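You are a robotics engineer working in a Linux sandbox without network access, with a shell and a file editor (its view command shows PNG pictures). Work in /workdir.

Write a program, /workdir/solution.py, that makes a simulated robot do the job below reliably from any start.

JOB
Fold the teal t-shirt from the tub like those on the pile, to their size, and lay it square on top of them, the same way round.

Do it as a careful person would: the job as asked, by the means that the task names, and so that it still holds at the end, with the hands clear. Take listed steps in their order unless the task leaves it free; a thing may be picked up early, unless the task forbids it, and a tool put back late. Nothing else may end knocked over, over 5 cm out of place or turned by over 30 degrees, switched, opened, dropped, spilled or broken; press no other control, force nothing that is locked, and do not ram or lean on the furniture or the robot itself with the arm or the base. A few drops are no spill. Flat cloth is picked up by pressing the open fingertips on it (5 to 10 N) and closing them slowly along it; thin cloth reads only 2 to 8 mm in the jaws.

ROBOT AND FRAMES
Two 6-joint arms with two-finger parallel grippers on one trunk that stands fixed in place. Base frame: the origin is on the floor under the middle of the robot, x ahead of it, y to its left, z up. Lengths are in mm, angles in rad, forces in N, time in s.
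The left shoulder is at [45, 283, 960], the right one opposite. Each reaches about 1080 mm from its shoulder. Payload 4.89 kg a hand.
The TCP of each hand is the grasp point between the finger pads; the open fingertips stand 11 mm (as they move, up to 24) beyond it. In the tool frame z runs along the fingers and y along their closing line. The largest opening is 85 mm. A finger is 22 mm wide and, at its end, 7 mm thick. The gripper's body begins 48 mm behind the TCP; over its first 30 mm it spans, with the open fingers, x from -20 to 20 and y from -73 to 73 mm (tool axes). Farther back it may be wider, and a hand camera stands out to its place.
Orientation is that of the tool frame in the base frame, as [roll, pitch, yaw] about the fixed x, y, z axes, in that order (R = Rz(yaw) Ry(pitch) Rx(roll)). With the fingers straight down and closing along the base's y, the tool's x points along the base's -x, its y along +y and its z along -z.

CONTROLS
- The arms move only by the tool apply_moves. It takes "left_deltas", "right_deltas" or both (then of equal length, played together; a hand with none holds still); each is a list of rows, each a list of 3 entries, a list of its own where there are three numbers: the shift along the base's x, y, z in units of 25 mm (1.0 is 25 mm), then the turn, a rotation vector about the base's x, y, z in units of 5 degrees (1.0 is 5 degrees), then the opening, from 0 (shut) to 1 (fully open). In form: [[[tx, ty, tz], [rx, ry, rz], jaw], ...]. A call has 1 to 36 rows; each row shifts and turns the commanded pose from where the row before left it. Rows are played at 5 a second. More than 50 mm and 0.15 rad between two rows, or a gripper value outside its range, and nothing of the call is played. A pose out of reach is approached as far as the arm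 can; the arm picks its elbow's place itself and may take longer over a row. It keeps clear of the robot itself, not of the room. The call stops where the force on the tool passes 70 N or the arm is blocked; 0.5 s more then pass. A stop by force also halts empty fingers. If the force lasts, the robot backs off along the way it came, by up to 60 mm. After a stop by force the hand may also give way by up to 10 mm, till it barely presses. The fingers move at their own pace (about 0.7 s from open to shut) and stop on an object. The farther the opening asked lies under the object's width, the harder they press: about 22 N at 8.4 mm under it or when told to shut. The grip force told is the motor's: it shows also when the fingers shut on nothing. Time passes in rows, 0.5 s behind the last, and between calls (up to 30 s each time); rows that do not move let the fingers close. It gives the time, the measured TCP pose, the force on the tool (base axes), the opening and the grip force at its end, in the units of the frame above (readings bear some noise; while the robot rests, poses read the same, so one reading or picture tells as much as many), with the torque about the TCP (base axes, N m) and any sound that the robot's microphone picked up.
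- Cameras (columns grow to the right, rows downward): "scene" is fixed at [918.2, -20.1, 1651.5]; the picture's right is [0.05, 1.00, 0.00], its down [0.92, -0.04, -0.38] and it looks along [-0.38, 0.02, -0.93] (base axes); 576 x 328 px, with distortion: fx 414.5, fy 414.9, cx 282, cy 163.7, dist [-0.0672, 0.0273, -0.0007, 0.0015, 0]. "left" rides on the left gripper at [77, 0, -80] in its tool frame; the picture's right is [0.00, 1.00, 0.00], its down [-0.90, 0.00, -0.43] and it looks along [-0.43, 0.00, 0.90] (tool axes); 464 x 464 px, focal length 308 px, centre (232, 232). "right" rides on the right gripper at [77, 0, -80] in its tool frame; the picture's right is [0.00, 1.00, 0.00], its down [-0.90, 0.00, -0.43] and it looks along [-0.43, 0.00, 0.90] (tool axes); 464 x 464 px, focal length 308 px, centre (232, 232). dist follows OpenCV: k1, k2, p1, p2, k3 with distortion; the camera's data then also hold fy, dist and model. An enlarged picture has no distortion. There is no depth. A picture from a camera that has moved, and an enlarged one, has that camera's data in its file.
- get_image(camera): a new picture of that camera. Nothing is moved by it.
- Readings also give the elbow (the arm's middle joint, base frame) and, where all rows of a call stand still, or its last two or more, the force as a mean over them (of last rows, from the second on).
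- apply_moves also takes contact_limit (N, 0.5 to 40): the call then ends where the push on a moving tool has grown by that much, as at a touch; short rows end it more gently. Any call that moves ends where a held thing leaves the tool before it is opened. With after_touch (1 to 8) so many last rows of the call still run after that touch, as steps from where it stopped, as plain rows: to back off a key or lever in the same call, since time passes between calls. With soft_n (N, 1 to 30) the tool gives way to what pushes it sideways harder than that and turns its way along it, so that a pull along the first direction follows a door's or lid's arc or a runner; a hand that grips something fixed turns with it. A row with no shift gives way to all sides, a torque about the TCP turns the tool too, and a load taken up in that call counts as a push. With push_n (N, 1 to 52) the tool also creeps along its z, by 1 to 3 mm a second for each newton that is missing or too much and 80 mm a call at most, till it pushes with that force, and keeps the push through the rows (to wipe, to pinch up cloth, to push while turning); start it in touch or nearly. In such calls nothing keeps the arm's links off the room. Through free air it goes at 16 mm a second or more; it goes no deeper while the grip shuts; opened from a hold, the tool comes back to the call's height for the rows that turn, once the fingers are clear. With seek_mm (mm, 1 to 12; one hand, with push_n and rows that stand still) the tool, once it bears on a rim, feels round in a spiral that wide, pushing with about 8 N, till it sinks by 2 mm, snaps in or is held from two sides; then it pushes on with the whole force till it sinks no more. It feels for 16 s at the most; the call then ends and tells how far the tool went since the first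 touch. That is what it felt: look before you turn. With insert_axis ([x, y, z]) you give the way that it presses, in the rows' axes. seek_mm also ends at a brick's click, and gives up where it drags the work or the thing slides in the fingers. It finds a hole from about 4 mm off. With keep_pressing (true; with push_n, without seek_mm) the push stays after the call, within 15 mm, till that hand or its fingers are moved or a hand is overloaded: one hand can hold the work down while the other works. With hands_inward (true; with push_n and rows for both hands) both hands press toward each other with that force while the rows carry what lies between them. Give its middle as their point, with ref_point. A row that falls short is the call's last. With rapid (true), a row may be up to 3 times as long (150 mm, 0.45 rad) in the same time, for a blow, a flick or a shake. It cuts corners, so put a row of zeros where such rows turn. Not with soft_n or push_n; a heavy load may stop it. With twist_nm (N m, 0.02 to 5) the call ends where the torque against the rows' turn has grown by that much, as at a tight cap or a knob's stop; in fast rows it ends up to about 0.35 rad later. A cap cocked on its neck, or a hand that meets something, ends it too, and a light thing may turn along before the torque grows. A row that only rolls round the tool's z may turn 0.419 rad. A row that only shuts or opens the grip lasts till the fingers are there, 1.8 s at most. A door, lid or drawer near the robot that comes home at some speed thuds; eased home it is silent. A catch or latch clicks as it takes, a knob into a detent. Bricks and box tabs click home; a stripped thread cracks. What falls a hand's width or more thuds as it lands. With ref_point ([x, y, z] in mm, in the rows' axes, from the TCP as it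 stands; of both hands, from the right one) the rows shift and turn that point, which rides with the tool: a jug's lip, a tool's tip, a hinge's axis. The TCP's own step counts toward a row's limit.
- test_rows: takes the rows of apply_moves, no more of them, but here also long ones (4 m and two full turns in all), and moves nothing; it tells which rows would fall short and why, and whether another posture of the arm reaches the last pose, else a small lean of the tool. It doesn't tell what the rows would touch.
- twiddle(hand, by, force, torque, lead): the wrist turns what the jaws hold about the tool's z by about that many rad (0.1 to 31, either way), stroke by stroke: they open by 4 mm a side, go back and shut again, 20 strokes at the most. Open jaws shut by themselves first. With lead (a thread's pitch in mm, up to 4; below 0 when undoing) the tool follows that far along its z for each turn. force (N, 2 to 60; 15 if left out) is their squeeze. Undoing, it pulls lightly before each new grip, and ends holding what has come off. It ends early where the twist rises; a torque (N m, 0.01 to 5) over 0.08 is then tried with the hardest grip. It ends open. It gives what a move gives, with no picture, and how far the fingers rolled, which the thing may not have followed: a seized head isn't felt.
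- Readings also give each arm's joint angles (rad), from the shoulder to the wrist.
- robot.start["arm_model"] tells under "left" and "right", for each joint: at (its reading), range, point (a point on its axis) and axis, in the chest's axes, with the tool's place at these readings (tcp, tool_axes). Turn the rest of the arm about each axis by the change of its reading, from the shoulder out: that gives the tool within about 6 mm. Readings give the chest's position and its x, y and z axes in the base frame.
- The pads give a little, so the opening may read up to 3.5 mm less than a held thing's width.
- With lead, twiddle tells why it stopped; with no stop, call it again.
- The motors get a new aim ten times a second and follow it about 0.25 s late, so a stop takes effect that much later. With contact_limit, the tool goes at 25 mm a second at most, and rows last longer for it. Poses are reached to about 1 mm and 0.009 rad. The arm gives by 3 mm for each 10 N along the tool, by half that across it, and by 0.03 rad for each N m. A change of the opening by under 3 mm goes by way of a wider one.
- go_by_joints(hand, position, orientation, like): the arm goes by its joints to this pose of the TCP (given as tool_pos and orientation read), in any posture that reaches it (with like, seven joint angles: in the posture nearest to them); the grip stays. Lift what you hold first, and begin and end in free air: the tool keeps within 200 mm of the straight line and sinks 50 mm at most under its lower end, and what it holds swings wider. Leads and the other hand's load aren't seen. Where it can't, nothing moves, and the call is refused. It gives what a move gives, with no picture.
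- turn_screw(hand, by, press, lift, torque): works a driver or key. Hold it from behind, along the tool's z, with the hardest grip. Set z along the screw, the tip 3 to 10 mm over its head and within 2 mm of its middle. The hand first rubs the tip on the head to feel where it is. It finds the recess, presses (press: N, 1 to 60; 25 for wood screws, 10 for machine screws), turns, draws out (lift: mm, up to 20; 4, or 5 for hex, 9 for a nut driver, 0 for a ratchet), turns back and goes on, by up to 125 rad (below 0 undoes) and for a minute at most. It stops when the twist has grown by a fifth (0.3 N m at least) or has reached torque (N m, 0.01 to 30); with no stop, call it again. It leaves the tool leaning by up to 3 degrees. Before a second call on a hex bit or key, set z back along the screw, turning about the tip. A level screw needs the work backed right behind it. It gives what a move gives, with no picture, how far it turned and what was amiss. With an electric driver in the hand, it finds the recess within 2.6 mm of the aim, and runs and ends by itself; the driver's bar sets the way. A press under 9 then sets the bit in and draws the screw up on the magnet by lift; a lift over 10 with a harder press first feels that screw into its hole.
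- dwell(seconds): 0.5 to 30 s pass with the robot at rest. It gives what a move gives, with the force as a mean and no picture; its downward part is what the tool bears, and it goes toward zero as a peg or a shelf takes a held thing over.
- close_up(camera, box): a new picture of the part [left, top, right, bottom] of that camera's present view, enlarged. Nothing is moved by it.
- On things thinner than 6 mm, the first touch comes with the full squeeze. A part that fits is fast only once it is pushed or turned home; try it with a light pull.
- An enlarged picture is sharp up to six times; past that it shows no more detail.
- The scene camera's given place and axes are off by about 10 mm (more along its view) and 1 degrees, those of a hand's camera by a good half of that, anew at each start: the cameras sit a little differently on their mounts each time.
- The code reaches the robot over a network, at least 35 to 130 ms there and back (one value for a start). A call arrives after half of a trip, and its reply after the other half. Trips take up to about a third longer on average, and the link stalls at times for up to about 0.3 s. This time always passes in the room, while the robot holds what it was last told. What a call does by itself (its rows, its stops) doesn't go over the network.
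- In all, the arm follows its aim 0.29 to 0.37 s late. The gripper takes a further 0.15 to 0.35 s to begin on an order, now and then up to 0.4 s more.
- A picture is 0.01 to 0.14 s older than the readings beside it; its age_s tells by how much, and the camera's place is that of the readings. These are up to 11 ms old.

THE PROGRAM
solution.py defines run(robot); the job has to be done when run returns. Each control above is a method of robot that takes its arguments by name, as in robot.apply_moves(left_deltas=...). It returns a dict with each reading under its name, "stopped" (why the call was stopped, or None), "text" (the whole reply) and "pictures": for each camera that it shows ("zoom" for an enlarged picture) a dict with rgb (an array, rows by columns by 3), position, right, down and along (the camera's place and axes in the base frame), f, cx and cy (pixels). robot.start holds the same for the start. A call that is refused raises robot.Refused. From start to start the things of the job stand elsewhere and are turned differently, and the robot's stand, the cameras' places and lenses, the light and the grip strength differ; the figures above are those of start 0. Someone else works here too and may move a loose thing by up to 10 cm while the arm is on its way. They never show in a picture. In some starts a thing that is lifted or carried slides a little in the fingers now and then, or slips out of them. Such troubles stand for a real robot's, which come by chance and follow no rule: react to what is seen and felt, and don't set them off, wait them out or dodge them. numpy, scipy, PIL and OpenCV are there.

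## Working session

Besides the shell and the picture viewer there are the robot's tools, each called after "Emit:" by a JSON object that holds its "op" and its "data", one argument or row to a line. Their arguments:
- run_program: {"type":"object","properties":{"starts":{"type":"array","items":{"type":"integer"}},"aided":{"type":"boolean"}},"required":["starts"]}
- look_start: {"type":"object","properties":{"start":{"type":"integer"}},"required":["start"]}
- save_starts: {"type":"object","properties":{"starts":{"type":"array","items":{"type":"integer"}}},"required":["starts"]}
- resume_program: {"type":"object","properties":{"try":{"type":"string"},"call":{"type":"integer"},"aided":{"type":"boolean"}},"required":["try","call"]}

Start 0 reads:
t: 0.0
left_tool_pos: [589.8, 225.3, 1105.8]
left_orientation: [3.142, 0.0, -3.141]
left_force: [-0.4, 0.3, -0.4]
left_torque: [-0.03, -0.01, 0.0]
left_width: 85.1
left_grasp_force: 0.2
left_joint angles: [0.112, 0.136, 0.0, 1.52, 1.656, 1.571, 0.113]
left_elbow: [115.3, 406.3, 1381.1]
right_tool_pos: [510.2, -231.7, 1117.6]
right_orientation: [3.142, 0.0, -3.141]
right_force: [0.3, -0.6, 0.4]
right_torque: [0.01, -0.01, 0.0]
right_width: 85.4
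right_grasp_force: 0.1
right_joint angles: [0.119, -0.051, 0.0, 1.686, 1.634, 1.571, 0.119]
right_elbow: [38.2, -414.5, 1382.3]
chest position: [0.0, -0.0, 959.8]
chest axes: [[1.0, 0.0, 0.0], [0.0, 1.0, 0.0], [0.0, 0.0, 1.0]]
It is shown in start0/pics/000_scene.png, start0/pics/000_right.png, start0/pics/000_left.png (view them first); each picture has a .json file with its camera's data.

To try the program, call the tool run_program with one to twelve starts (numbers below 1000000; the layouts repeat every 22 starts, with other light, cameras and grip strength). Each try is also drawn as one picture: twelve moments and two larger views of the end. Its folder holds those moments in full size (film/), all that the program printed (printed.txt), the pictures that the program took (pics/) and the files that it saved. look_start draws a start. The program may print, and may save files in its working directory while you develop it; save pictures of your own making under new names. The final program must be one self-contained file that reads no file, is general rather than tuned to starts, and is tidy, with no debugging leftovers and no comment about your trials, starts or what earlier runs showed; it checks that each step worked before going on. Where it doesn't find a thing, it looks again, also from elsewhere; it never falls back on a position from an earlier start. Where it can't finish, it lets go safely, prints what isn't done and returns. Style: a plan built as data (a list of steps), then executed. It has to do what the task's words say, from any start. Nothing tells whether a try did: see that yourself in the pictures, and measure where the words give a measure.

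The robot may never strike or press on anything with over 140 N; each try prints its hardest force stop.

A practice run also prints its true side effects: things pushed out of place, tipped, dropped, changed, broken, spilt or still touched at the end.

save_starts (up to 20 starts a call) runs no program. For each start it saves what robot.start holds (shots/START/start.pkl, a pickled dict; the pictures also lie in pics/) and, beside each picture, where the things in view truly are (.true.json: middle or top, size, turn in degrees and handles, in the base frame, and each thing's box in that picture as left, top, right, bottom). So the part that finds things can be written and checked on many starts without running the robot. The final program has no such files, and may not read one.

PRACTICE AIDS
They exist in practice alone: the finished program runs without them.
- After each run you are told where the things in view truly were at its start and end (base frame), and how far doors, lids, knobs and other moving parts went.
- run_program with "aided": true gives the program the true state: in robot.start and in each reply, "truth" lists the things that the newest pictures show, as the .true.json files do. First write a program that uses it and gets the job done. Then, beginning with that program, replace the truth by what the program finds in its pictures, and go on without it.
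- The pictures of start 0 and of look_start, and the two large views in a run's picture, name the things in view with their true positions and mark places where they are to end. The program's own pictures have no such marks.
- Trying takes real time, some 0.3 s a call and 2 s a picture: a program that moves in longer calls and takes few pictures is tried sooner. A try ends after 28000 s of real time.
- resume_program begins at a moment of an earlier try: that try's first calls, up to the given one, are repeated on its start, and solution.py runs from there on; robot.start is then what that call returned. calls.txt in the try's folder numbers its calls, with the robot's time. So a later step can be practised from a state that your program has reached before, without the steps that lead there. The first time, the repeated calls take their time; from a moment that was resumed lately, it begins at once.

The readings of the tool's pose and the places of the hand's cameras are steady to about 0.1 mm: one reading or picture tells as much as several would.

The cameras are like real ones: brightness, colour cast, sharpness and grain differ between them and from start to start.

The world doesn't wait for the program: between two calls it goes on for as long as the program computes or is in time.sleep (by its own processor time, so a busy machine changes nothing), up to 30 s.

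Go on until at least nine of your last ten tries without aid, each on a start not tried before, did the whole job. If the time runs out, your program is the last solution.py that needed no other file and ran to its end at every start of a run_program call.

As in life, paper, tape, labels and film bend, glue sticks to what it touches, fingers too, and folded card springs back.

```bash
cd /workdir; ls -laR . | head -50; cat start0/pics/*.json; nproc; free -g
```

```text
.:
total 16
drwxr-xr-x  4 agent agent 4096 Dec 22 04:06 .
drwxr-xr-x 22 root  root  4096 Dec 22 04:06 ..
drwxr-xr-x  2 agent agent 4096 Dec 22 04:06 pics
drwxr-xr-x  3 agent agent 4096 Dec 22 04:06 start0

./pics:
total 8
drwxr-xr-x 2 agent agent 4096 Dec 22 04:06 .
drwxr-xr-x 4 agent agent 4096 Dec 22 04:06 ..

./start0:
total 12
drwxr-xr-x 3 agent agent 4096 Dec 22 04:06 .
drwxr-xr-x 4 agent agent 4096 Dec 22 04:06 ..
drwxr-xr-x 2 agent agent 4096 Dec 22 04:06 pics

./start0/pics:
total 752
drwxr-xr-x 2 agent agent   4096 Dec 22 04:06 .
drwxr-xr-x 3 agent agent   4096 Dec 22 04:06 ..
-rw-r--r-- 1 agent agent    193 Jan  1  1970 000_left.json
-rw-r--r-- 1 agent agent 254272 Jan  1  1970 000_left.png
-rw-r--r-- 1 agent agent    195 Jan  1  1970 000_right.json
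-rw-r--r-- 1 agent agent 253023 Jan  1  1970 000_right.png
-rw-r--r-- 1 agent agent    274 Jan  1  1970 000_scene.json
-rw-r--r-- 1 agent agent 237026 Jan  1  1970 000_scene.png
{"position": [513.2, 225.3, 1185.8], "right": [0.0001, 1.0, 0.0012], "down": [0.9031, -0.0006, 0.4294], "along": [0.4294, 0.0011, -0.9031], "f": 308.2, "cx": 232.0, "cy": 232.0, "age_s": 0.024}{"position": [433.0, -231.6, 1197.0], "right": [-0.0001, 1.0, 0.0015], "down": [0.9034, -0.0006, 0.4289], "along": [0.4289, 0.0015, -0.9034], "f": 308.2, "cx": 232.0, "cy": 232.0, "age_s": 0.039}{"position": [918.2, -20.1, 1651.5], "right": [0.0475, 0.9989, 0.0], "down": [0.9248, -0.0439, -0.3779], "along": [-0.3775, 0.0179, -0.9258], "f": 414.5, "cx": 282.0, "cy": 163.7, "fy": 414.9, "dist": [-0.0672, 0.0273, -0.0007, 0.0015, 0], "model": "radial", "age_s": 0.027}2
               total        used        free      shared  buff/cache   available
Mem:               3           0           3           0           0           3
Swap:              0           0           0
```

View /workdir/start0/pics/000_scene.png

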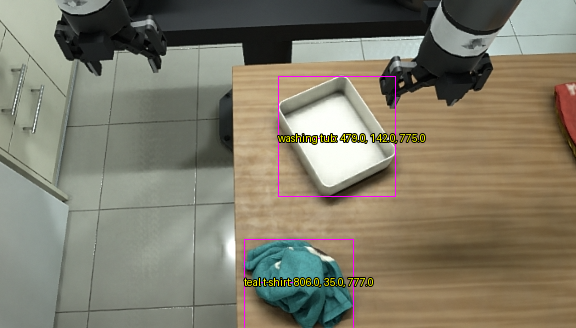

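View /workdir/start0/pics/000_left.png

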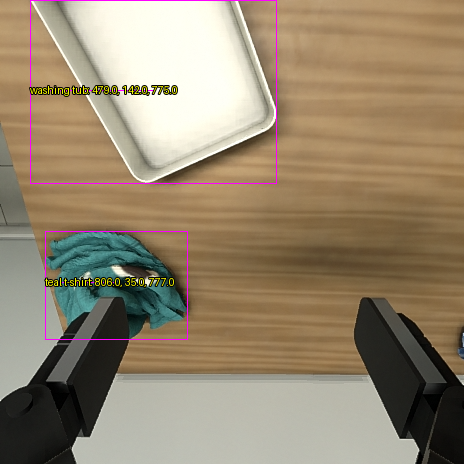

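View /workdir/start0/pics/000_right.png

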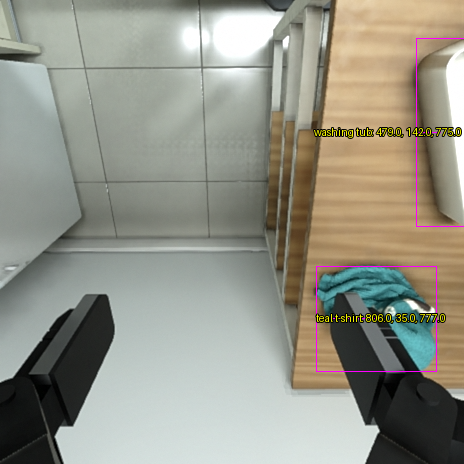

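Emit:
{"op": "save_starts", "data": {
  "starts": [0,1,2,3,4,5,6,7,8,9,10,11,12,13,14,15,16,17,18,19]
}}

```text
shots/0: start.pkl, pics/000_scene.true.json, pics/000_right.true.json, pics/000_left.true.json
shots/1: start.pkl, pics/000_scene.true.json, pics/000_right.true.json, pics/000_left.true.json
shots/2: start.pkl, pics/000_scene.true.json, pics/000_right.true.json, pics/000_left.true.json
shots/3: start.pkl, pics/000_scene.true.json, pics/000_right.true.json, pics/000_left.true.json
shots/4: start.pkl, pics/000_scene.true.json, pics/000_right.true.json, pics/000_left.true.json
shots/5: start.pkl, pics/000_scene.true.json, pics/000_right.true.json, pics/000_left.true.json
shots/6: start.pkl, pics/000_scene.true.json, pics/000_right.true.json, pics/000_left.true.json
shots/7: start.pkl, pics/000_scene.true.json, pics/000_right.true.json, pics/000_left.true.json
shots/8: start.pkl, pics/000_scene.true.json, pics/000_right.true.json, pics/000_left.true.json
shots/9: start.pkl, pics/000_scene.true.json, pics/000_right.true.json, pics/000_left.true.json
shots/10: start.pkl, pics/000_scene.true.json, pics/000_right.true.json, pics/000_left.true.json
shots/11: start.pkl, pics/000_scene.true.json, pics/000_right.true.json, pics/000_left.true.json
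shots/12: start.pkl, pics/000_scene.true.json, pics/000_right.true.json, pics/000_left.true.json
shots/13: start.pkl, pics/000_scene.true.json, pics/000_right.true.json, pics/000_left.true.json
shots/14: start.pkl, pics/000_scene.true.json, pics/000_right.true.json, pics/000_left.true.json
shots/15: start.pkl, pics/000_scene.true.json, pics/000_right.true.json, pics/000_left.true.json
shots/16: start.pkl, pics/000_scene.true.json, pics/000_right.true.json, pics/000_left.true.json
shots/17: start.pkl, pics/000_scene.true.json, pics/000_right.true.json, pics/000_left.true.json
shots/18: start.pkl, pics/000_scene.true.json, pics/000_right.true.json, pics/000_left.true.json
shots/19: start.pkl, pics/000_scene.true.json, pics/000_right.true.json, pics/000_left.true.json
```

Emit:
{"op": "look_start", "data": {
  "start": 1
}}

```text
t: 0.0
left_tool_pos: [602.6, 201.7, 1040.3]
left_orientation: [-3.141, 0.0, -3.142]
left_force: [0.5, 0.3, 0.4]
left_torque: [-0.05, 0.0, -0.01]
left_width: 85.4
left_grasp_force: 0.1
left_joint angles: [0.152, 0.209, 0.0, 1.6, 1.812, 1.571, 0.152]
left_elbow: [145.9, 400.4, 1377.0]
right_tool_pos: [616.4, -247.4, 1030.8]
right_orientation: [-3.141, 0.0, -3.141]
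right_force: [0.1, 0.4, 0.0]
right_torque: [0.0, 0.02, -0.06]
right_width: 85.0
right_grasp_force: 0.1
right_joint angles: [0.068, 0.209, 0.0, 1.627, 1.836, 1.571, 0.068]
right_elbow: [149.3, -405.5, 1378.3]
chest position: [-0.1, 0.1, 960.1]
chest axes: [[1.0, 0.0, 0.0], [0.0, 1.0, 0.0], [0.0, 0.0, 1.0]]
pictures: runs/002_start1/pics/000_scene.png, runs/002_start1/pics/000_right.png, runs/002_start1/pics/000_left.png
```

```bash
cd /workdir; cat shots/0/pics/*.true.json; echo; cat shots/1/pics/*.true.json; python3 -c "
import pickle
d=pickle.load(open('shots/0/start.pkl','rb'))
for k,v in d.items():
    if k!='pictures': print(k,v)
print({k:{a:(b if a!='rgb' else b.shape) for a,b in v.items()} for k,v in d['pictures'].items()})
"; python3 -V; pip list 2>/dev/null; which gcc g++ cc clang
python3 -c "
import cv2,numpy as np
ims=[cv2.imread(f'shots/{i}/pics/000_scene.png') for i in range(20)]
print([i.shape for i in ims])
"
```

```text
{"time_s": 0.0, "things": [{"name": "teal t-shirt", "centre": [806.0, 35.0, 777.0], "corners": [[716.0, 11.0, 747.0], [766.0, -80.0, 758.0], [909.0, 88.0, 746.0], [857.0, 141.0, 755.0]], "top_z": 869.0, "own_corners": [[820.0, -47.0, 742.0], [780.0, 31.0, 741.0], [896.0, 85.0, 741.0], [750.0, -40.0, 742.0]], "lies_open": 0.16, "neck": [847.0, 134.0, 742.0], "box": [45, 231, 187, 339]}, {"name": "washing tub", "centre": [479.0, 142.0, 775.0], "size": [240.0, 190.0, 70.0], "yaw": 24.0, "tilt": 0, "foot_top_z": [740.0, 810.0], "box": [30, 0, 276, 183]}]}{"time_s": 0.0, "things": [{"name": "teal t-shirt", "centre": [806.0, 35.0, 777.0], "corners": [[716.0, 11.0, 747.0], [766.0, -80.0, 758.0], [909.0, 88.0, 746.0], [857.0, 141.0, 755.0]], "top_z": 869.0, "own_corners": [[820.0, -47.0, 742.0], [780.0, 31.0, 741.0], [896.0, 85.0, 741.0], [750.0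, -40.0, 742.0]], "lies_open": 0.16, "neck": [847.0, 134.0, 742.0], "box": [316, 266, 436, 371]}, {"name": "washing tub", "centre": [479.0, 142.0, 775.0], "size": [240.0, 190.0, 70.0], "yaw": 24.0, "tilt": 0, "foot_top_z": [740.0, 810.0], "box": [416, 38, 464, 226]}]}{"time_s": 0.0, "things": [{"name": "teal t-shirt", "centre": [806.0, 35.0, 777.0], "corners": [[716.0, 11.0, 747.0], [766.0, -80.0, 758.0], [909.0, 88.0, 746.0], [857.0, 141.0, 755.0]], "top_z": 869.0, "own_corners": [[820.0, -47.0, 742.0], [780.0, 31.0, 741.0], [896.0, 85.0, 741.0], [750.0, -40.0, 742.0]], "lies_open": 0.16, "neck": [847.0, 134.0, 742.0], "box": [244, 239, 353, 331]}, {"name": "washing tub", "centre": [479.0, 142.0, 775.0], "size": [240.0, 190.0, 70.0], "yaw": 24.0, "tilt": 0, "foot_top_z": [740.0, 810.0], "box": [278, 76, 395, 196]}]}
{"time_s": 0.0, "things": [{"name": "teal t-shirt", "centre": [772.0, 19.0, 777.0], "corners": [[682.0, 40.0, 747.0], [682.0, -64.0, 758.0], [888.0, 17.0, 746.0], [868.0, 89.0, 755.0]], "top_z": 869.0, "own_corners": [[745.0, -59.0, 742.0], [747.0, 28.0, 741.0], [875.0, 20.0, 741.0], [687.0, -21.0, 742.0]], "lies_open": 0.16, "neck": [855.0, 87.0, 742.0], "box": [16, 198, 160, 342]}, {"name": "washing tub", "centre": [442.0, 89.0, 775.0], "size": [240.0, 190.0, 70.0], "yaw": 10.0, "tilt": 0, "foot_top_z": [740.0, 810.0], "box": [0, 0, 230, 135]}]}{"time_s": 0.0, "things": [{"name": "teal t-shirt", "centre": [772.0, 19.0, 777.0], "corners": [[682.0, 40.0, 747.0], [682.0, -64.0, 758.0], [888.0, 17.0, 746.0], [868.0, 89.0, 755.0]], "top_z": 869.0, "own_corners": [[745.0, -59.0, 742.0], [747.0, 28.0, 741.0], [875.0, 20.0, 741.0], [687.0, -21.0, 742.0]], "lies_open": 0.16, "neck": [855.0, 87.0, 742.0], "box": [357, 197, 464, 365]}, {"name": "washing tub", "centre":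 [442.0, 89.0, 775.0], "size": [240.0, 190.0, 70.0], "yaw": 10.0, "tilt": 0, "foot_top_z": [740.0, 810.0]}]}{"time_s": 0.0, "things": [{"name": "teal t-shirt", "centre": [772.0, 19.0, 777.0], "corners": [[682.0, 40.0, 747.0], [682.0, -64.0, 758.0], [888.0, 17.0, 746.0], [868.0, 89.0, 755.0]], "top_z": 869.0, "own_corners": [[745.0, -59.0, 742.0], [747.0, 28.0, 741.0], [875.0, 20.0, 741.0], [687.0, -21.0, 742.0]], "lies_open": 0.16, "neck": [855.0, 87.0, 742.0], "box": [202, 131, 294, 215]}, {"name": "washing tub", "centre": [442.0, 89.0, 775.0], "size": [240.0, 190.0, 70.0], "yaw": 10.0, "tilt": 0, "foot_top_z": [740.0, 810.0], "box": [187, 252, 325, 335]}]}stopped None
text t: 0.0
left_tool_pos: [589.8, 225.3, 1105.8]
left_orientation: [3.142, 0.0, -3.141]
left_force: [-0.4, 0.3, -0.4]
left_torque: [-0.03, -0.01, 0.0]
left_width: 85.1
left_grasp_force: 0.2
left_joint angles: [0.112, 0.136, 0.0, 1.52, 1.656, 1.571, 0.113]
left_elbow: [115.3, 406.3, 1381.1]
right_tool_pos: [510.2, -231.7, 1117.6]
right_orientation: [3.142, 0.0, -3.141]
right_force: [0.3, -0.6, 0.4]
right_torque: [0.01, -0.01, 0.0]
right_width: 85.4
right_grasp_force: 0.1
right_joint angles: [0.119, -0.051, 0.0, 1.686, 1.634, 1.571, 0.119]
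right_elbow: [38.2, -414.5, 1382.3]
chest position: [0.0, -0.0, 959.8]
chest axes: [[1.0, 0.0, 0.0], [0.0, 1.0, 0.0], [0.0, 0.0, 1.0]]
t 0.0
left_tool_pos [589.8, 225.3, 1105.8]
left_orientation [3.142, 0.0, -3.141]
left_force [-0.4, 0.3, -0.4]
left_torque [-0.03, -0.01, 0.0]
left_width 85.1
left_grasp_force 0.2
left_joint angles [0.112, 0.136, 0.0, 1.52, 1.656, 1.571, 0.113]
left_elbow [115.3, 406.3, 1381.1]
right_tool_pos [510.2, -231.7, 1117.6]
right_orientation [3.142, 0.0, -3.141]
right_force [0.3, -0.6, 0.4]
right_torque [0.01, -0.01, 0.0]
right_width 85.4
right_grasp_force 0.1
right_joint angles [0.119, -0.051, 0.0, 1.686, 1.634, 1.571, 0.119]
right_elbow [38.2, -414.5, 1382.3]
chest position [0.0, -0.0, 959.8]
chest axes [[1.0, 0.0, 0.0], [0.0, 1.0, 0.0], [0.0, 0.0, 1.0]]
arm_model {'left': {'at': [0.1124, 0.13579, 0.0, 1.52018, 1.65614, 1.57045, 0.11257], 'range': [[-2.96706, 2.96706], [-1.65806, 1.95477], [0.0, 0.0], [0.03491, 2.86234], [-1.15192, 4.76475], [-2.96706, 2.96706], [-3.05433, 3.05433]], 'point': [[60.0, 420.0, 0.0], [44.5, 282.9, 0.0], [44.5, 282.9, 0.0], [116.4, 406.6, 421.1], [504.5, 362.8, 387.8], [490.3, 236.6, 387.8], [589.7, 225.3, 287.8]], 'axis': [[0.0, 0.0, -1.0], [0.1121, 0.9937, 0.0], [0.0, 0.0, 0.0], [0.1121, 0.9937, 0.0], [-0.1121, -0.9937, 0.0], [0.9937, -0.1121, 0.0003], [-0.0003, 0.0003, 1.0]], 'slides': [False, False, False, False, False, False, False], 'tcp': [589.7, 225.3, 145.8], 'tool_axes': [[-1.0, -0.0002, -0.0003], [-0.0002, 1.0, -0.0003], [0.0003, -0.0003, -1.0]]}, 'right': {'at': [0.11798, -0.05114, 0.0, 1.68546, 1.63433, 1.5708, 0.11798], 'range': [[-2.96706, 2.96706], [-1.65806, 1.95477], [0.0, 0.0], [0.03491, 2.86234], [-1.15192, 4.76475], [-2.96706, 2.96706], [-3.05433, 3.05433]], 'point': [[60.0, -420.0, 0.0], [43.8,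 -283.0, 0.0], [43.8, -283.0, 0.0], [37.6, -415.6, 424.4], [426.1, -369.5, 399.5], [411.1, -243.4, 399.5], [510.4, -231.6, 299.5]], 'axis': [[0.0, 0.0, 1.0], [-0.1178, 0.993, 0.0], [0.0, 0.0, 0.0], [-0.1178, 0.993, 0.0], [0.1178, -0.993, 0.0], [-0.993, -0.1178, 0.0], [-0.0001, 0.0, -1.0]], 'slides': [False, False, False, False, False, False, False], 'tcp': [510.4, -231.6, 157.5], 'tool_axes': [[-1.0, -0.0001, 0.0001], [-0.0001, 1.0, 0.0], [-0.0001, 0.0, -1.0]]}}
{'scene': {'position': array([ 918.2,  -20.1, 1651.5]), 'right': array([0.0475, 0.9989, 0.    ]), 'down': array([ 0.9248, -0.0439, -0.3779]), 'along': array([-0.3775,  0.0179, -0.9258]), 'f': 414.5, 'cx': 282.0, 'cy': 163.7, 'fy': 414.9, 'dist': array([-0.0672,  0.0273, -0.0007,  0.0015,  0.    ]), 'model': 'radial', 'age_s': 0.027, 'rgb': (328, 576, 3)}, 'right': {'position': array([ 433. , -231.6, 1197. ]), 'right': array([-1.0e-04,  1.0e+00,  1.5e-03]), 'down': array([ 9.034e-01, -6.000e-04,  4.289e-01]), 'along': array([ 0.4289,  0.0015, -0.9034]), 'f': 308.2, 'cx': 232.0, 'cy': 232.0, 'age_s': 0.039, 'rgb': (464, 464, 3)}, 'left': {'position': array([ 513.2,  225.3, 1185.8]), 'right': array([1.0e-04, 1.0e+00, 1.2e-03]), 'down': array([ 9.031e-01, -6.000e-04,  4.294e-01]), 'along': array([ 0.4294,  0.0011, -0.9031]), 'f': 308.2, 'cx': 232.0, 'cy': 232.0, 'age_s': 0.024, 'rgb': (464, 464, 3)}}
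Python 3.13.15
[(328, 576, 3), (328, 576, 3), (328, 576, 3), (328, 576, 3), (328, 576, 3), (328, 576, 3), (328, 576, 3), (328, 576, 3), (328, 576, 3), (328, 576, 3), (328, 576, 3), (328, 576, 3), (328, 576, 3), (328, 576, 3), (328, 576, 3), (328, 576, 3), (328, 576, 3), (328, 576, 3), (328, 576, 3), (328, 576, 3)]which: no gcc in (/usr/local/sbin:/usr/local/bin:/usr/sbin:/usr/bin:/sbin:/bin)
which: no g++ in (/usr/local/sbin:/usr/local/bin:/usr/sbin:/usr/bin:/sbin:/bin)
which: no cc in (/usr/local/sbin:/usr/local/bin:/usr/sbin:/usr/bin:/sbin:/bin)
which: no clang in (/usr/local/sbin:/usr/local/bin:/usr/sbin:/usr/bin:/sbin:/bin)
```

Emit:
{"op": "save_starts", "data": {
  "starts": [20,21,22,23]
}}

```text
shots/20: start.pkl, pics/000_scene.true.json, pics/000_right.true.json, pics/000_left.true.json
shots/21: start.pkl, pics/000_scene.true.json, pics/000_right.true.json, pics/000_left.true.json
shots/22: start.pkl, pics/000_scene.true.json, pics/000_right.true.json, pics/000_left.true.json
shots/23: start.pkl, pics/000_scene.true.json, pics/000_right.true.json, pics/000_left.true.json
```

```bash
cd /workdir; python3 -c "
import cv2,numpy as np,json,pickle
ims=[cv2.imread(f'shots/{i}/pics/000_scene.png') for i in range(24)]
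for k in range(2):
    cv2.imwrite(f'pics/m{k}.png',np.vstack([np.hstack(ims[k*12+r*3:k*12+r*3+3]) for r in range(4)]))
for i in range(24):
    d=pickle.load(open(f'shots/{i}/start.pkl','rb'))
    th={}
    for c in ['scene','left','right']:
        for t in json.load(open(f'shots/{i}/pics/000_{c}.true.json'))['things']:
            t.pop('box',None);th[t['name']]=t
    print(i,d['pictures']['scene']['position'],d['pictures']['scene']['along'],d['chest position'])
    for t in th.values(): print('   ',t)
"; python3 -c "
import cv2,numpy,scipy;print(cv2.__version__,numpy.__version__,scipy.__version__)
import pkgutil;print([m.name for m in pkgutil.iter_modules() if 'site' in str(m.module_finder)])"
```

```text
0 [ 918.2  -20.1 1651.5] [-0.3775  0.0179 -0.9258] [0.0, -0.0, 959.8]
    {'name': 'teal t-shirt', 'centre': [806.0, 35.0, 777.0], 'corners': [[716.0, 11.0, 747.0], [766.0, -80.0, 758.0], [909.0, 88.0, 746.0], [857.0, 141.0, 755.0]], 'top_z': 869.0, 'own_corners': [[820.0, -47.0, 742.0], [780.0, 31.0, 741.0], [896.0, 85.0, 741.0], [750.0, -40.0, 742.0]], 'lies_open': 0.16, 'neck': [847.0, 134.0, 742.0]}
    {'name': 'washing tub', 'centre': [479.0, 142.0, 775.0], 'size': [240.0, 190.0, 70.0], 'yaw': 24.0, 'tilt': 0, 'foot_top_z': [740.0, 810.0]}
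1 [ 388.8   75.9 1578.9] [ 0.4126 -0.156  -0.8975] [-0.1, 0.1, 960.1]
    {'name': 'teal t-shirt', 'centre': [772.0, 19.0, 777.0], 'corners': [[682.0, 40.0, 747.0], [682.0, -64.0, 758.0], [888.0, 17.0, 746.0], [868.0, 89.0, 755.0]], 'top_z': 869.0, 'own_corners': [[745.0, -59.0, 742.0], [747.0, 28.0, 741.0], [875.0, 20.0, 741.0], [687.0, -21.0, 742.0]], 'lies_open': 0.16, 'neck': [855.0, 87.0, 742.0]}
    {'name': 'washing tub', 'centre': [442.0, 89.0, 775.0], 'size': [240.0, 190.0, 70.0], 'yaw': 10.0, 'tilt': 0, 'foot_top_z': [740.0, 810.0]}
2 [ 795.4   23.7 1632.8] [-0.272  -0.0461 -0.9612] [0.0, 0.0, 960.1]
    {'name': 'teal t-shirt', 'centre': [765.0, -29.0, 777.0], 'corners': [[674.0, -50.0, 747.0], [720.0, -143.0, 758.0], [870.0, 18.0, 746.0], [821.0, 75.0, 755.0]], 'top_z': 869.0, 'own_corners': [[775.0, -112.0, 742.0], [739.0, -32.0, 741.0], [857.0, 16.0, 741.0], [705.0, -102.0, 742.0]], 'lies_open': 0.16, 'neck': [810.0, 67.0, 742.0]}
    {'name': 'washing tub', 'centre': [480.0, 41.0, 775.0], 'size': [240.0, 190.0, 70.0], 'yaw': 8.0, 'tilt': 0, 'foot_top_z': [740.0, 810.0]}
3 [ 645.7  -85.9 1686.9] [-0.1161  0.0407 -0.9924] [0.0, -0.1, 960.1]
    {'name': 'teal t-shirt', 'centre': [660.0, -15.0, 777.0], 'corners': [[569.0, 4.0, 747.0], [571.0, -99.0, 758.0], [776.0, -15.0, 746.0], [754.0, 56.0, 755.0]], 'top_z': 869.0, 'own_corners': [[635.0, -94.0, 741.0], [635.0, -6.0, 741.0], [763.0, -12.0, 741.0], [575.0, -56.0, 742.0]], 'lies_open': 0.16, 'neck': [741.0, 54.0, 742.0]}
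    {'name': 'washing tub', 'centre': [415.0, 16.0, 775.0], 'size': [240.0, 190.0, 70.0], 'yaw': 7.0, 'tilt': 0, 'foot_top_z': [740.0, 810.0]}
4 [ 401.4  237.7 1642.5] [ 0.3566 -0.1839 -0.916 ] [0.1, -0.0, 960.1]
    {'name': 'teal t-shirt', 'centre': [729.0, 123.0, 777.0], 'corners': [[639.0, 102.0, 747.0], [685.0, 9.0, 758.0], [834.0, 173.0, 746.0], [784.0, 228.0, 755.0]], 'top_z': 869.0, 'own_corners': [[740.0, 41.0, 742.0], [703.0, 121.0, 741.0], [821.0, 170.0, 741.0], [670.0, 50.0, 742.0]], 'lies_open': 0.16, 'neck': [773.0, 221.0, 742.0]}
    {'name': 'washing tub', 'centre': [439.0, 174.0, 775.0], 'size': [240.0, 190.0, 70.0], 'yaw': -2.0, 'tilt': 0, 'foot_top_z': [740.0, 810.0]}
5 [ 807.2  -76.3 1688.9] [-0.3138  0.3717 -0.8737] [-0.2, 0.1, 960.1]
    {'name': 'teal t-shirt', 'centre': [775.0, 190.0, 777.0], 'corners': [[690.0, 227.0, 747.0], [671.0, 125.0, 758.0], [889.0, 167.0, 746.0], [882.0, 241.0, 755.0]], 'top_z': 869.0, 'own_corners': [[735.0, 118.0, 742.0], [753.0, 204.0, 741.0], [877.0, 173.0, 741.0], [684.0, 167.0, 742.0]], 'lies_open': 0.16, 'neck': [869.0, 242.0, 742.0]}
    {'name': 'washing tub', 'centre': [487.0, 320.0, 775.0], 'size': [240.0, 190.0, 70.0], 'yaw': 17.0, 'tilt': 0, 'foot_top_z': [740.0, 810.0]}
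6 [ 850.7  -63.3 1658.3] [-0.3432  0.0201 -0.939 ] [-0.0, 0.0, 959.9]
    {'name': 'teal t-shirt', 'centre': [704.0, 50.0, 777.0], 'corners': [[612.0, 66.0, 747.0], [618.0, -38.0, 758.0], [819.0, 54.0, 746.0], [795.0, 125.0, 755.0]], 'top_z': 869.0, 'own_corners': [[682.0, -30.0, 742.0], [679.0, 58.0, 741.0], [806.0, 57.0, 741.0], [621.0, 5.0, 742.0]], 'lies_open': 0.16, 'neck': [782.0, 122.0, 742.0]}
    {'name': 'washing tub', 'centre': [405.0, 116.0, 775.0], 'size': [240.0, 190.0, 70.0], 'yaw': 19.0, 'tilt': 0, 'foot_top_z': [740.0, 810.0]}
7 [ 967.   268.9 1646.8] [-0.388  -0.0557 -0.92  ] [0.0, -0.1, 959.9]
    {'name': 'teal t-shirt', 'centre': [866.0, 281.0, 777.0], 'corners': [[777.0, 307.0, 747.0], [772.0, 203.0, 758.0], [982.0, 272.0, 746.0], [965.0, 345.0, 755.0]], 'top_z': 869.0, 'own_corners': [[836.0, 204.0, 742.0], [842.0, 291.0, 741.0], [969.0, 276.0, 741.0], [779.0, 246.0, 742.0]], 'lies_open': 0.16, 'neck': [952.0, 344.0, 742.0]}
    {'name': 'washing tub', 'centre': [527.0, 326.0, 775.0], 'size': [240.0, 190.0, 70.0], 'yaw': -27.0, 'tilt': 0, 'foot_top_z': [740.0, 810.0]}
8 [ 889.6  365.9 1654.3] [-0.3946 -0.0982 -0.9136] [-0.1, 0.0, 960.0]
    {'name': 'teal t-shirt', 'centre': [702.0, 300.0, 777.0], 'corners': [[610.0, 311.0, 747.0], [622.0, 207.0, 758.0], [818.0, 311.0, 746.0], [790.0, 380.0, 755.0]], 'top_z': 869.0, 'own_corners': [[685.0, 219.0, 742.0], [677.0, 307.0, 741.0], [805.0, 313.0, 741.0], [622.0, 252.0, 742.0]], 'lies_open': 0.16, 'neck': [777.0, 376.0, 743.0]}
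    {'name': 'washing tub', 'centre': [412.0, 339.0, 775.0], 'size': [240.0, 190.0, 70.0], 'yaw': -22.0, 'tilt': 0, 'foot_top_z': [740.0, 810.0]}
9 [ 929.    48.5 1634.8] [-0.3277  0.0275 -0.9444] [0.1, -0.1, 960.2]
    {'name': 'teal t-shirt', 'centre': [869.0, 190.0, 777.0], 'corners': [[782.0, 158.0, 747.0], [839.0, 72.0, 758.0], [967.0, 252.0, 746.0], [910.0, 301.0, 755.0]], 'top_z': 869.0, 'own_corners': [[890.0, 110.0, 741.0], [843.0, 184.0, 741.0], [954.0, 248.0, 741.0], [819.0, 110.0, 742.0]], 'lies_open': 0.16, 'neck': [901.0, 292.0, 742.0]}
    {'name': 'washing tub', 'centre': [590.0, 314.0, 775.0], 'size': [240.0, 190.0, 70.0], 'yaw': 17.0, 'tilt': 0, 'foot_top_z': [740.0, 810.0]}
10 [ 905.    66.9 1631.1] [-0.3686  0.0547 -0.928 ] [-0.0, 0.0, 960.2]
    {'name': 'teal t-shirt', 'centre': [796.0, 97.0, 777.0], 'corners': [[707.0, 70.0, 747.0], [759.0, -20.0, 758.0], [897.0, 153.0, 746.0], [844.0, 205.0, 755.0]], 'top_z': 869.0, 'own_corners': [[812.0, 16.0, 742.0], [770.0, 92.0, 741.0], [884.0, 149.0, 741.0], [742.0, 20.0, 742.0]], 'lies_open': 0.16, 'neck': [834.0, 197.0, 743.0]}
    {'name': 'washing tub', 'centre': [418.0, 186.0, 775.0], 'size': [240.0, 190.0, 70.0], 'yaw': -17.0, 'tilt': 0, 'foot_top_z': [740.0, 810.0]}
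11 [ 660.1  -29.3 1700.3] [-0.1218  0.251  -0.9603] [0.2, 0.0, 959.9]
    {'name': 'teal t-shirt', 'centre': [757.0, 133.0, 777.0], 'corners': [[668.0, 158.0, 747.0], [663.0, 54.0, 758.0], [873.0, 124.0, 746.0], [856.0, 198.0, 755.0]], 'top_z': 869.0, 'own_corners': [[727.0, 55.0, 742.0], [733.0, 143.0, 741.0], [860.0, 128.0, 741.0], [670.0, 97.0, 742.0]], 'lies_open': 0.16, 'neck': [843.0, 196.0, 743.0]}
    {'name': 'washing tub', 'centre': [479.0, 198.0, 775.0], 'size': [240.0, 190.0, 70.0], 'yaw': 17.0, 'tilt': 0, 'foot_top_z': [740.0, 810.0]}
12 [ 762.2  236.2 1699.1] [-0.2399 -0.0143 -0.9707] [0.0, 0.2, 960.1]
    {'name': 'teal t-shirt', 'centre': [703.0, 311.0, 777.0], 'corners': [[610.0, 312.0, 747.0], [631.0, 211.0, 758.0], [817.0, 332.0, 746.0], [782.0, 398.0, 755.0]], 'top_z': 869.0, 'own_corners': [[693.0, 228.0, 741.0], [677.0, 314.0, 741.0], [803.0, 333.0, 741.0], [628.0, 254.0, 742.0]], 'lies_open': 0.16, 'neck': [770.0, 394.0, 742.0]}
    {'name': 'washing tub', 'centre': [486.0, 401.0, 775.0], 'size': [240.0, 190.0, 70.0], 'yaw': 0.0, 'tilt': 0, 'foot_top_z': [740.0, 810.0]}
13 [ 937.   -15.2 1669.9] [-0.3694  0.0715 -0.9265] [-0.1, 0.1, 960.0]
    {'name': 'teal t-shirt', 'centre': [796.0, 66.0, 777.0], 'corners': [[704.0, 72.0, 747.0], [721.0, -31.0, 758.0], [911.0, 82.0, 746.0], [879.0, 150.0, 755.0]], 'top_z': 869.0, 'own_corners': [[783.0, -16.0, 741.0], [770.0, 71.0, 741.0], [897.0, 84.0, 741.0], [719.0, 13.0, 742.0]], 'lies_open': 0.16, 'neck': [866.0, 146.0, 742.0]}
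    {'name': 'washing tub', 'centre': [574.0, 138.0, 775.0], 'size': [240.0, 190.0, 70.0], 'yaw': 30.0, 'tilt': 0, 'foot_top_z': [740.0, 810.0]}
14 [ 894.5  112.  1673.8] [-0.3464 -0.0704 -0.9354] [-0.2, -0.0, 959.9]
    {'name': 'teal t-shirt', 'centre': [787.0, 100.0, 777.0], 'corners': [[696.0, 81.0, 747.0], [740.0, -13.0, 758.0], [893.0, 146.0, 746.0], [845.0, 202.0, 755.0]], 'top_z': 869.0, 'own_corners': [[796.0, 17.0, 742.0], [761.0, 98.0, 741.0], [880.0, 144.0, 741.0], [726.0, 28.0, 742.0]], 'lies_open': 0.16, 'neck': [834.0, 196.0, 742.0]}
    {'name': 'washing tub', 'centre': [420.0, 151.0, 775.0], 'size': [240.0, 190.0, 70.0], 'yaw': 11.0, 'tilt': 0, 'foot_top_z': [740.0, 810.0]}
15 [ 763.3  -54.6 1697. ] [-0.2342  0.0233 -0.9719] [0.1, -0.0, 959.9]
    {'name': 'teal t-shirt', 'centre': [783.0, 72.0, 777.0], 'corners': [[690.0, 71.0, 747.0], [714.0, -30.0, 758.0], [896.0, 95.0, 746.0], [860.0, 161.0, 755.0]], 'top_z': 869.0, 'own_corners': [[775.0, -11.0, 741.0], [757.0, 75.0, 741.0], [883.0, 96.0, 741.0], [709.0, 13.0, 742.0]], 'lies_open': 0.16, 'neck': [848.0, 156.0, 743.0]}
    {'name': 'washing tub', 'centre': [408.0, 139.0, 775.0], 'size': [240.0, 190.0, 70.0], 'yaw': 2.0, 'tilt': 0, 'foot_top_z': [740.0, 810.0]}
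16 [ 888.   151.4 1678.8] [-0.3384 -0.1295 -0.9321] [-0.1, -0.1, 960.1]
    {'name': 'teal t-shirt', 'centre': [818.0, 123.0, 777.0], 'corners': [[727.0, 137.0, 747.0], [735.0, 34.0, 758.0], [934.0, 129.0, 746.0], [909.0, 199.0, 755.0]], 'top_z': 869.0, 'own_corners': [[798.0, 42.0, 741.0], [793.0, 130.0, 741.0], [921.0, 131.0, 741.0], [736.0, 77.0, 742.0]], 'lies_open': 0.16, 'neck': [896.0, 196.0, 743.0]}
    {'name': 'washing tub', 'centre': [520.0, 146.0, 775.0], 'size': [240.0, 190.0, 70.0], 'yaw': 17.0, 'tilt': 0, 'foot_top_z': [740.0, 810.0]}
17 [ 804.2  -74.2 1624.9] [-0.2924  0.0055 -0.9563] [-0.1, -0.0, 960.0]
    {'name': 'teal t-shirt', 'centre': [744.0, 40.0, 777.0], 'corners': [[653.0, 59.0, 747.0], [655.0, -44.0, 758.0], [860.0, 40.0, 746.0], [838.0, 111.0, 755.0]], 'top_z': 869.0, 'own_corners': [[719.0, -39.0, 742.0], [719.0, 49.0, 741.0], [847.0, 43.0, 741.0], [659.0, -1.0, 742.0]], 'lies_open': 0.16, 'neck': [825.0, 109.0, 742.0]}
    {'name': 'washing tub', 'centre': [464.0, 128.0, 775.0], 'size': [240.0, 190.0, 70.0], 'yaw': 15.0, 'tilt': 0, 'foot_top_z': [740.0, 810.0]}
18 [ 730.  -104.  1686.8] [-0.222   0.2412 -0.9447] [-0.1, -0.0, 959.9]
    {'name': 'teal t-shirt', 'centre': [778.0, 31.0, 777.0], 'corners': [[687.0, 17.0, 747.0], [725.0, -79.0, 758.0], [887.0, 72.0, 746.0], [841.0, 131.0, 755.0]], 'top_z': 869.0, 'own_corners': [[783.0, -52.0, 741.0], [752.0, 30.0, 741.0], [873.0, 70.0, 741.0], [714.0, -37.0, 742.0]], 'lies_open': 0.16, 'neck': [830.0, 124.0, 742.0]}
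    {'name': 'washing tub', 'centre': [427.0, 89.0, 775.0], 'size': [240.0, 190.0, 70.0], 'yaw': 19.0, 'tilt': 0, 'foot_top_z': [740.0, 810.0]}
19 [ 532.2 -103.5 1681.9] [ 0.063  -0.2165 -0.9743] [-0.1, 0.1, 960.0]
    {'name': 'teal t-shirt', 'centre': [737.0, -187.0, 777.0], 'corners': [[644.0, -193.0, 747.0], [674.0, -292.0, 758.0], [848.0, -155.0, 746.0], [808.0, -92.0, 755.0]], 'top_z': 869.0, 'own_corners': [[734.0, -270.0, 741.0], [711.0, -185.0, 741.0], [835.0, -156.0, 741.0], [667.0, -250.0, 742.0]], 'lies_open': 0.16, 'neck': [796.0, -98.0, 742.0]}
    {'name': 'washing tub', 'centre': [375.0, -73.0, 775.0], 'size': [240.0, 190.0, 70.0], 'yaw': -36.0, 'tilt': 0, 'foot_top_z': [740.0, 810.0]}
20 [ 823.9  -62.  1675.3] [-0.2737 -0.0066 -0.9618] [-0.1, -0.2, 959.8]
    {'name': 'teal t-shirt', 'centre': [784.0, -93.0, 777.0], 'corners': [[691.0, -97.0, 747.0], [719.0, -197.0, 758.0], [896.0, -64.0, 746.0], [857.0, 0.0, 755.0]], 'top_z': 869.0, 'own_corners': [[779.0, -176.0, 741.0], [757.0, -90.0, 741.0], [882.0, -64.0, 741.0], [712.0, -154.0, 742.0]], 'lies_open': 0.16, 'neck': [845.0, -5.0, 742.0]}
    {'name': 'washing tub', 'centre': [423.0, 6.0, 775.0], 'size': [240.0, 190.0, 70.0], 'yaw': -19.0, 'tilt': 0, 'foot_top_z': [740.0, 810.0]}
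21 [ 750.3   -7.7 1669.5] [-0.1264  0.2541 -0.9589] [0.1, -0.2, 960.1]
    {'name': 'teal t-shirt', 'centre': [832.0, 106.0, 777.0], 'corners': [[744.0, 77.0, 747.0], [798.0, -12.0, 758.0], [932.0, 164.0, 746.0], [878.0, 214.0, 755.0]], 'top_z': 869.0, 'own_corners': [[850.0, 25.0, 742.0], [806.0, 100.0, 741.0], [919.0, 160.0, 741.0], [780.0, 27.0, 742.0]], 'lies_open': 0.16, 'neck': [867.0, 206.0, 742.0]}
    {'name': 'washing tub', 'centre': [575.0, 216.0, 775.0], 'size': [240.0, 190.0, 70.0], 'yaw': -10.0, 'tilt': 0, 'foot_top_z': [740.0, 810.0]}
22 [ 415.   193.8 1647.1] [ 0.3695 -0.0698 -0.9266] [-0.0, -0.1, 960.0]
    {'name': 'teal t-shirt', 'centre': [806.0, 35.0, 777.0], 'corners': [[716.0, 11.0, 747.0], [766.0, -80.0, 758.0], [909.0, 88.0, 746.0], [857.0, 141.0, 755.0]], 'top_z': 869.0, 'own_corners': [[820.0, -47.0, 742.0], [780.0, 31.0, 741.0], [896.0, 85.0, 741.0], [750.0, -40.0, 742.0]], 'lies_open': 0.16, 'neck': [847.0, 134.0, 742.0]}
    {'name': 'washing tub', 'centre': [479.0, 142.0, 775.0], 'size': [240.0, 190.0, 70.0], 'yaw': 24.0, 'tilt': 0, 'foot_top_z': [740.0, 810.0]}
23 [ 804.9  138.8 1600.8] [-0.2819 -0.2715 -0.9202] [-0.1, 0.1, 960.1]
    {'name': 'teal t-shirt', 'centre': [772.0, 19.0, 777.0], 'corners': [[682.0, 40.0, 747.0], [682.0, -64.0, 758.0], [888.0, 17.0, 746.0], [868.0, 89.0, 755.0]], 'top_z': 869.0, 'own_corners': [[745.0, -59.0, 742.0], [747.0, 28.0, 741.0], [875.0, 20.0, 741.0], [687.0, -21.0, 742.0]], 'lies_open': 0.16, 'neck': [855.0, 87.0, 742.0]}
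    {'name': 'washing tub', 'centre': [442.0, 89.0, 775.0], 'size': [240.0, 190.0, 70.0], 'yaw': 10.0, 'tilt': 0, 'foot_top_z': [740.0, 810.0]}
4.12.0 2.3.5 1.16.1
['OpenGL', 'PIL', 'absl', 'etils', 'fsspec', 'glfw', 'importlib_resources', 'mujoco', 'numpy', 'scipy', 'typing_extensions', 'zipp']
```

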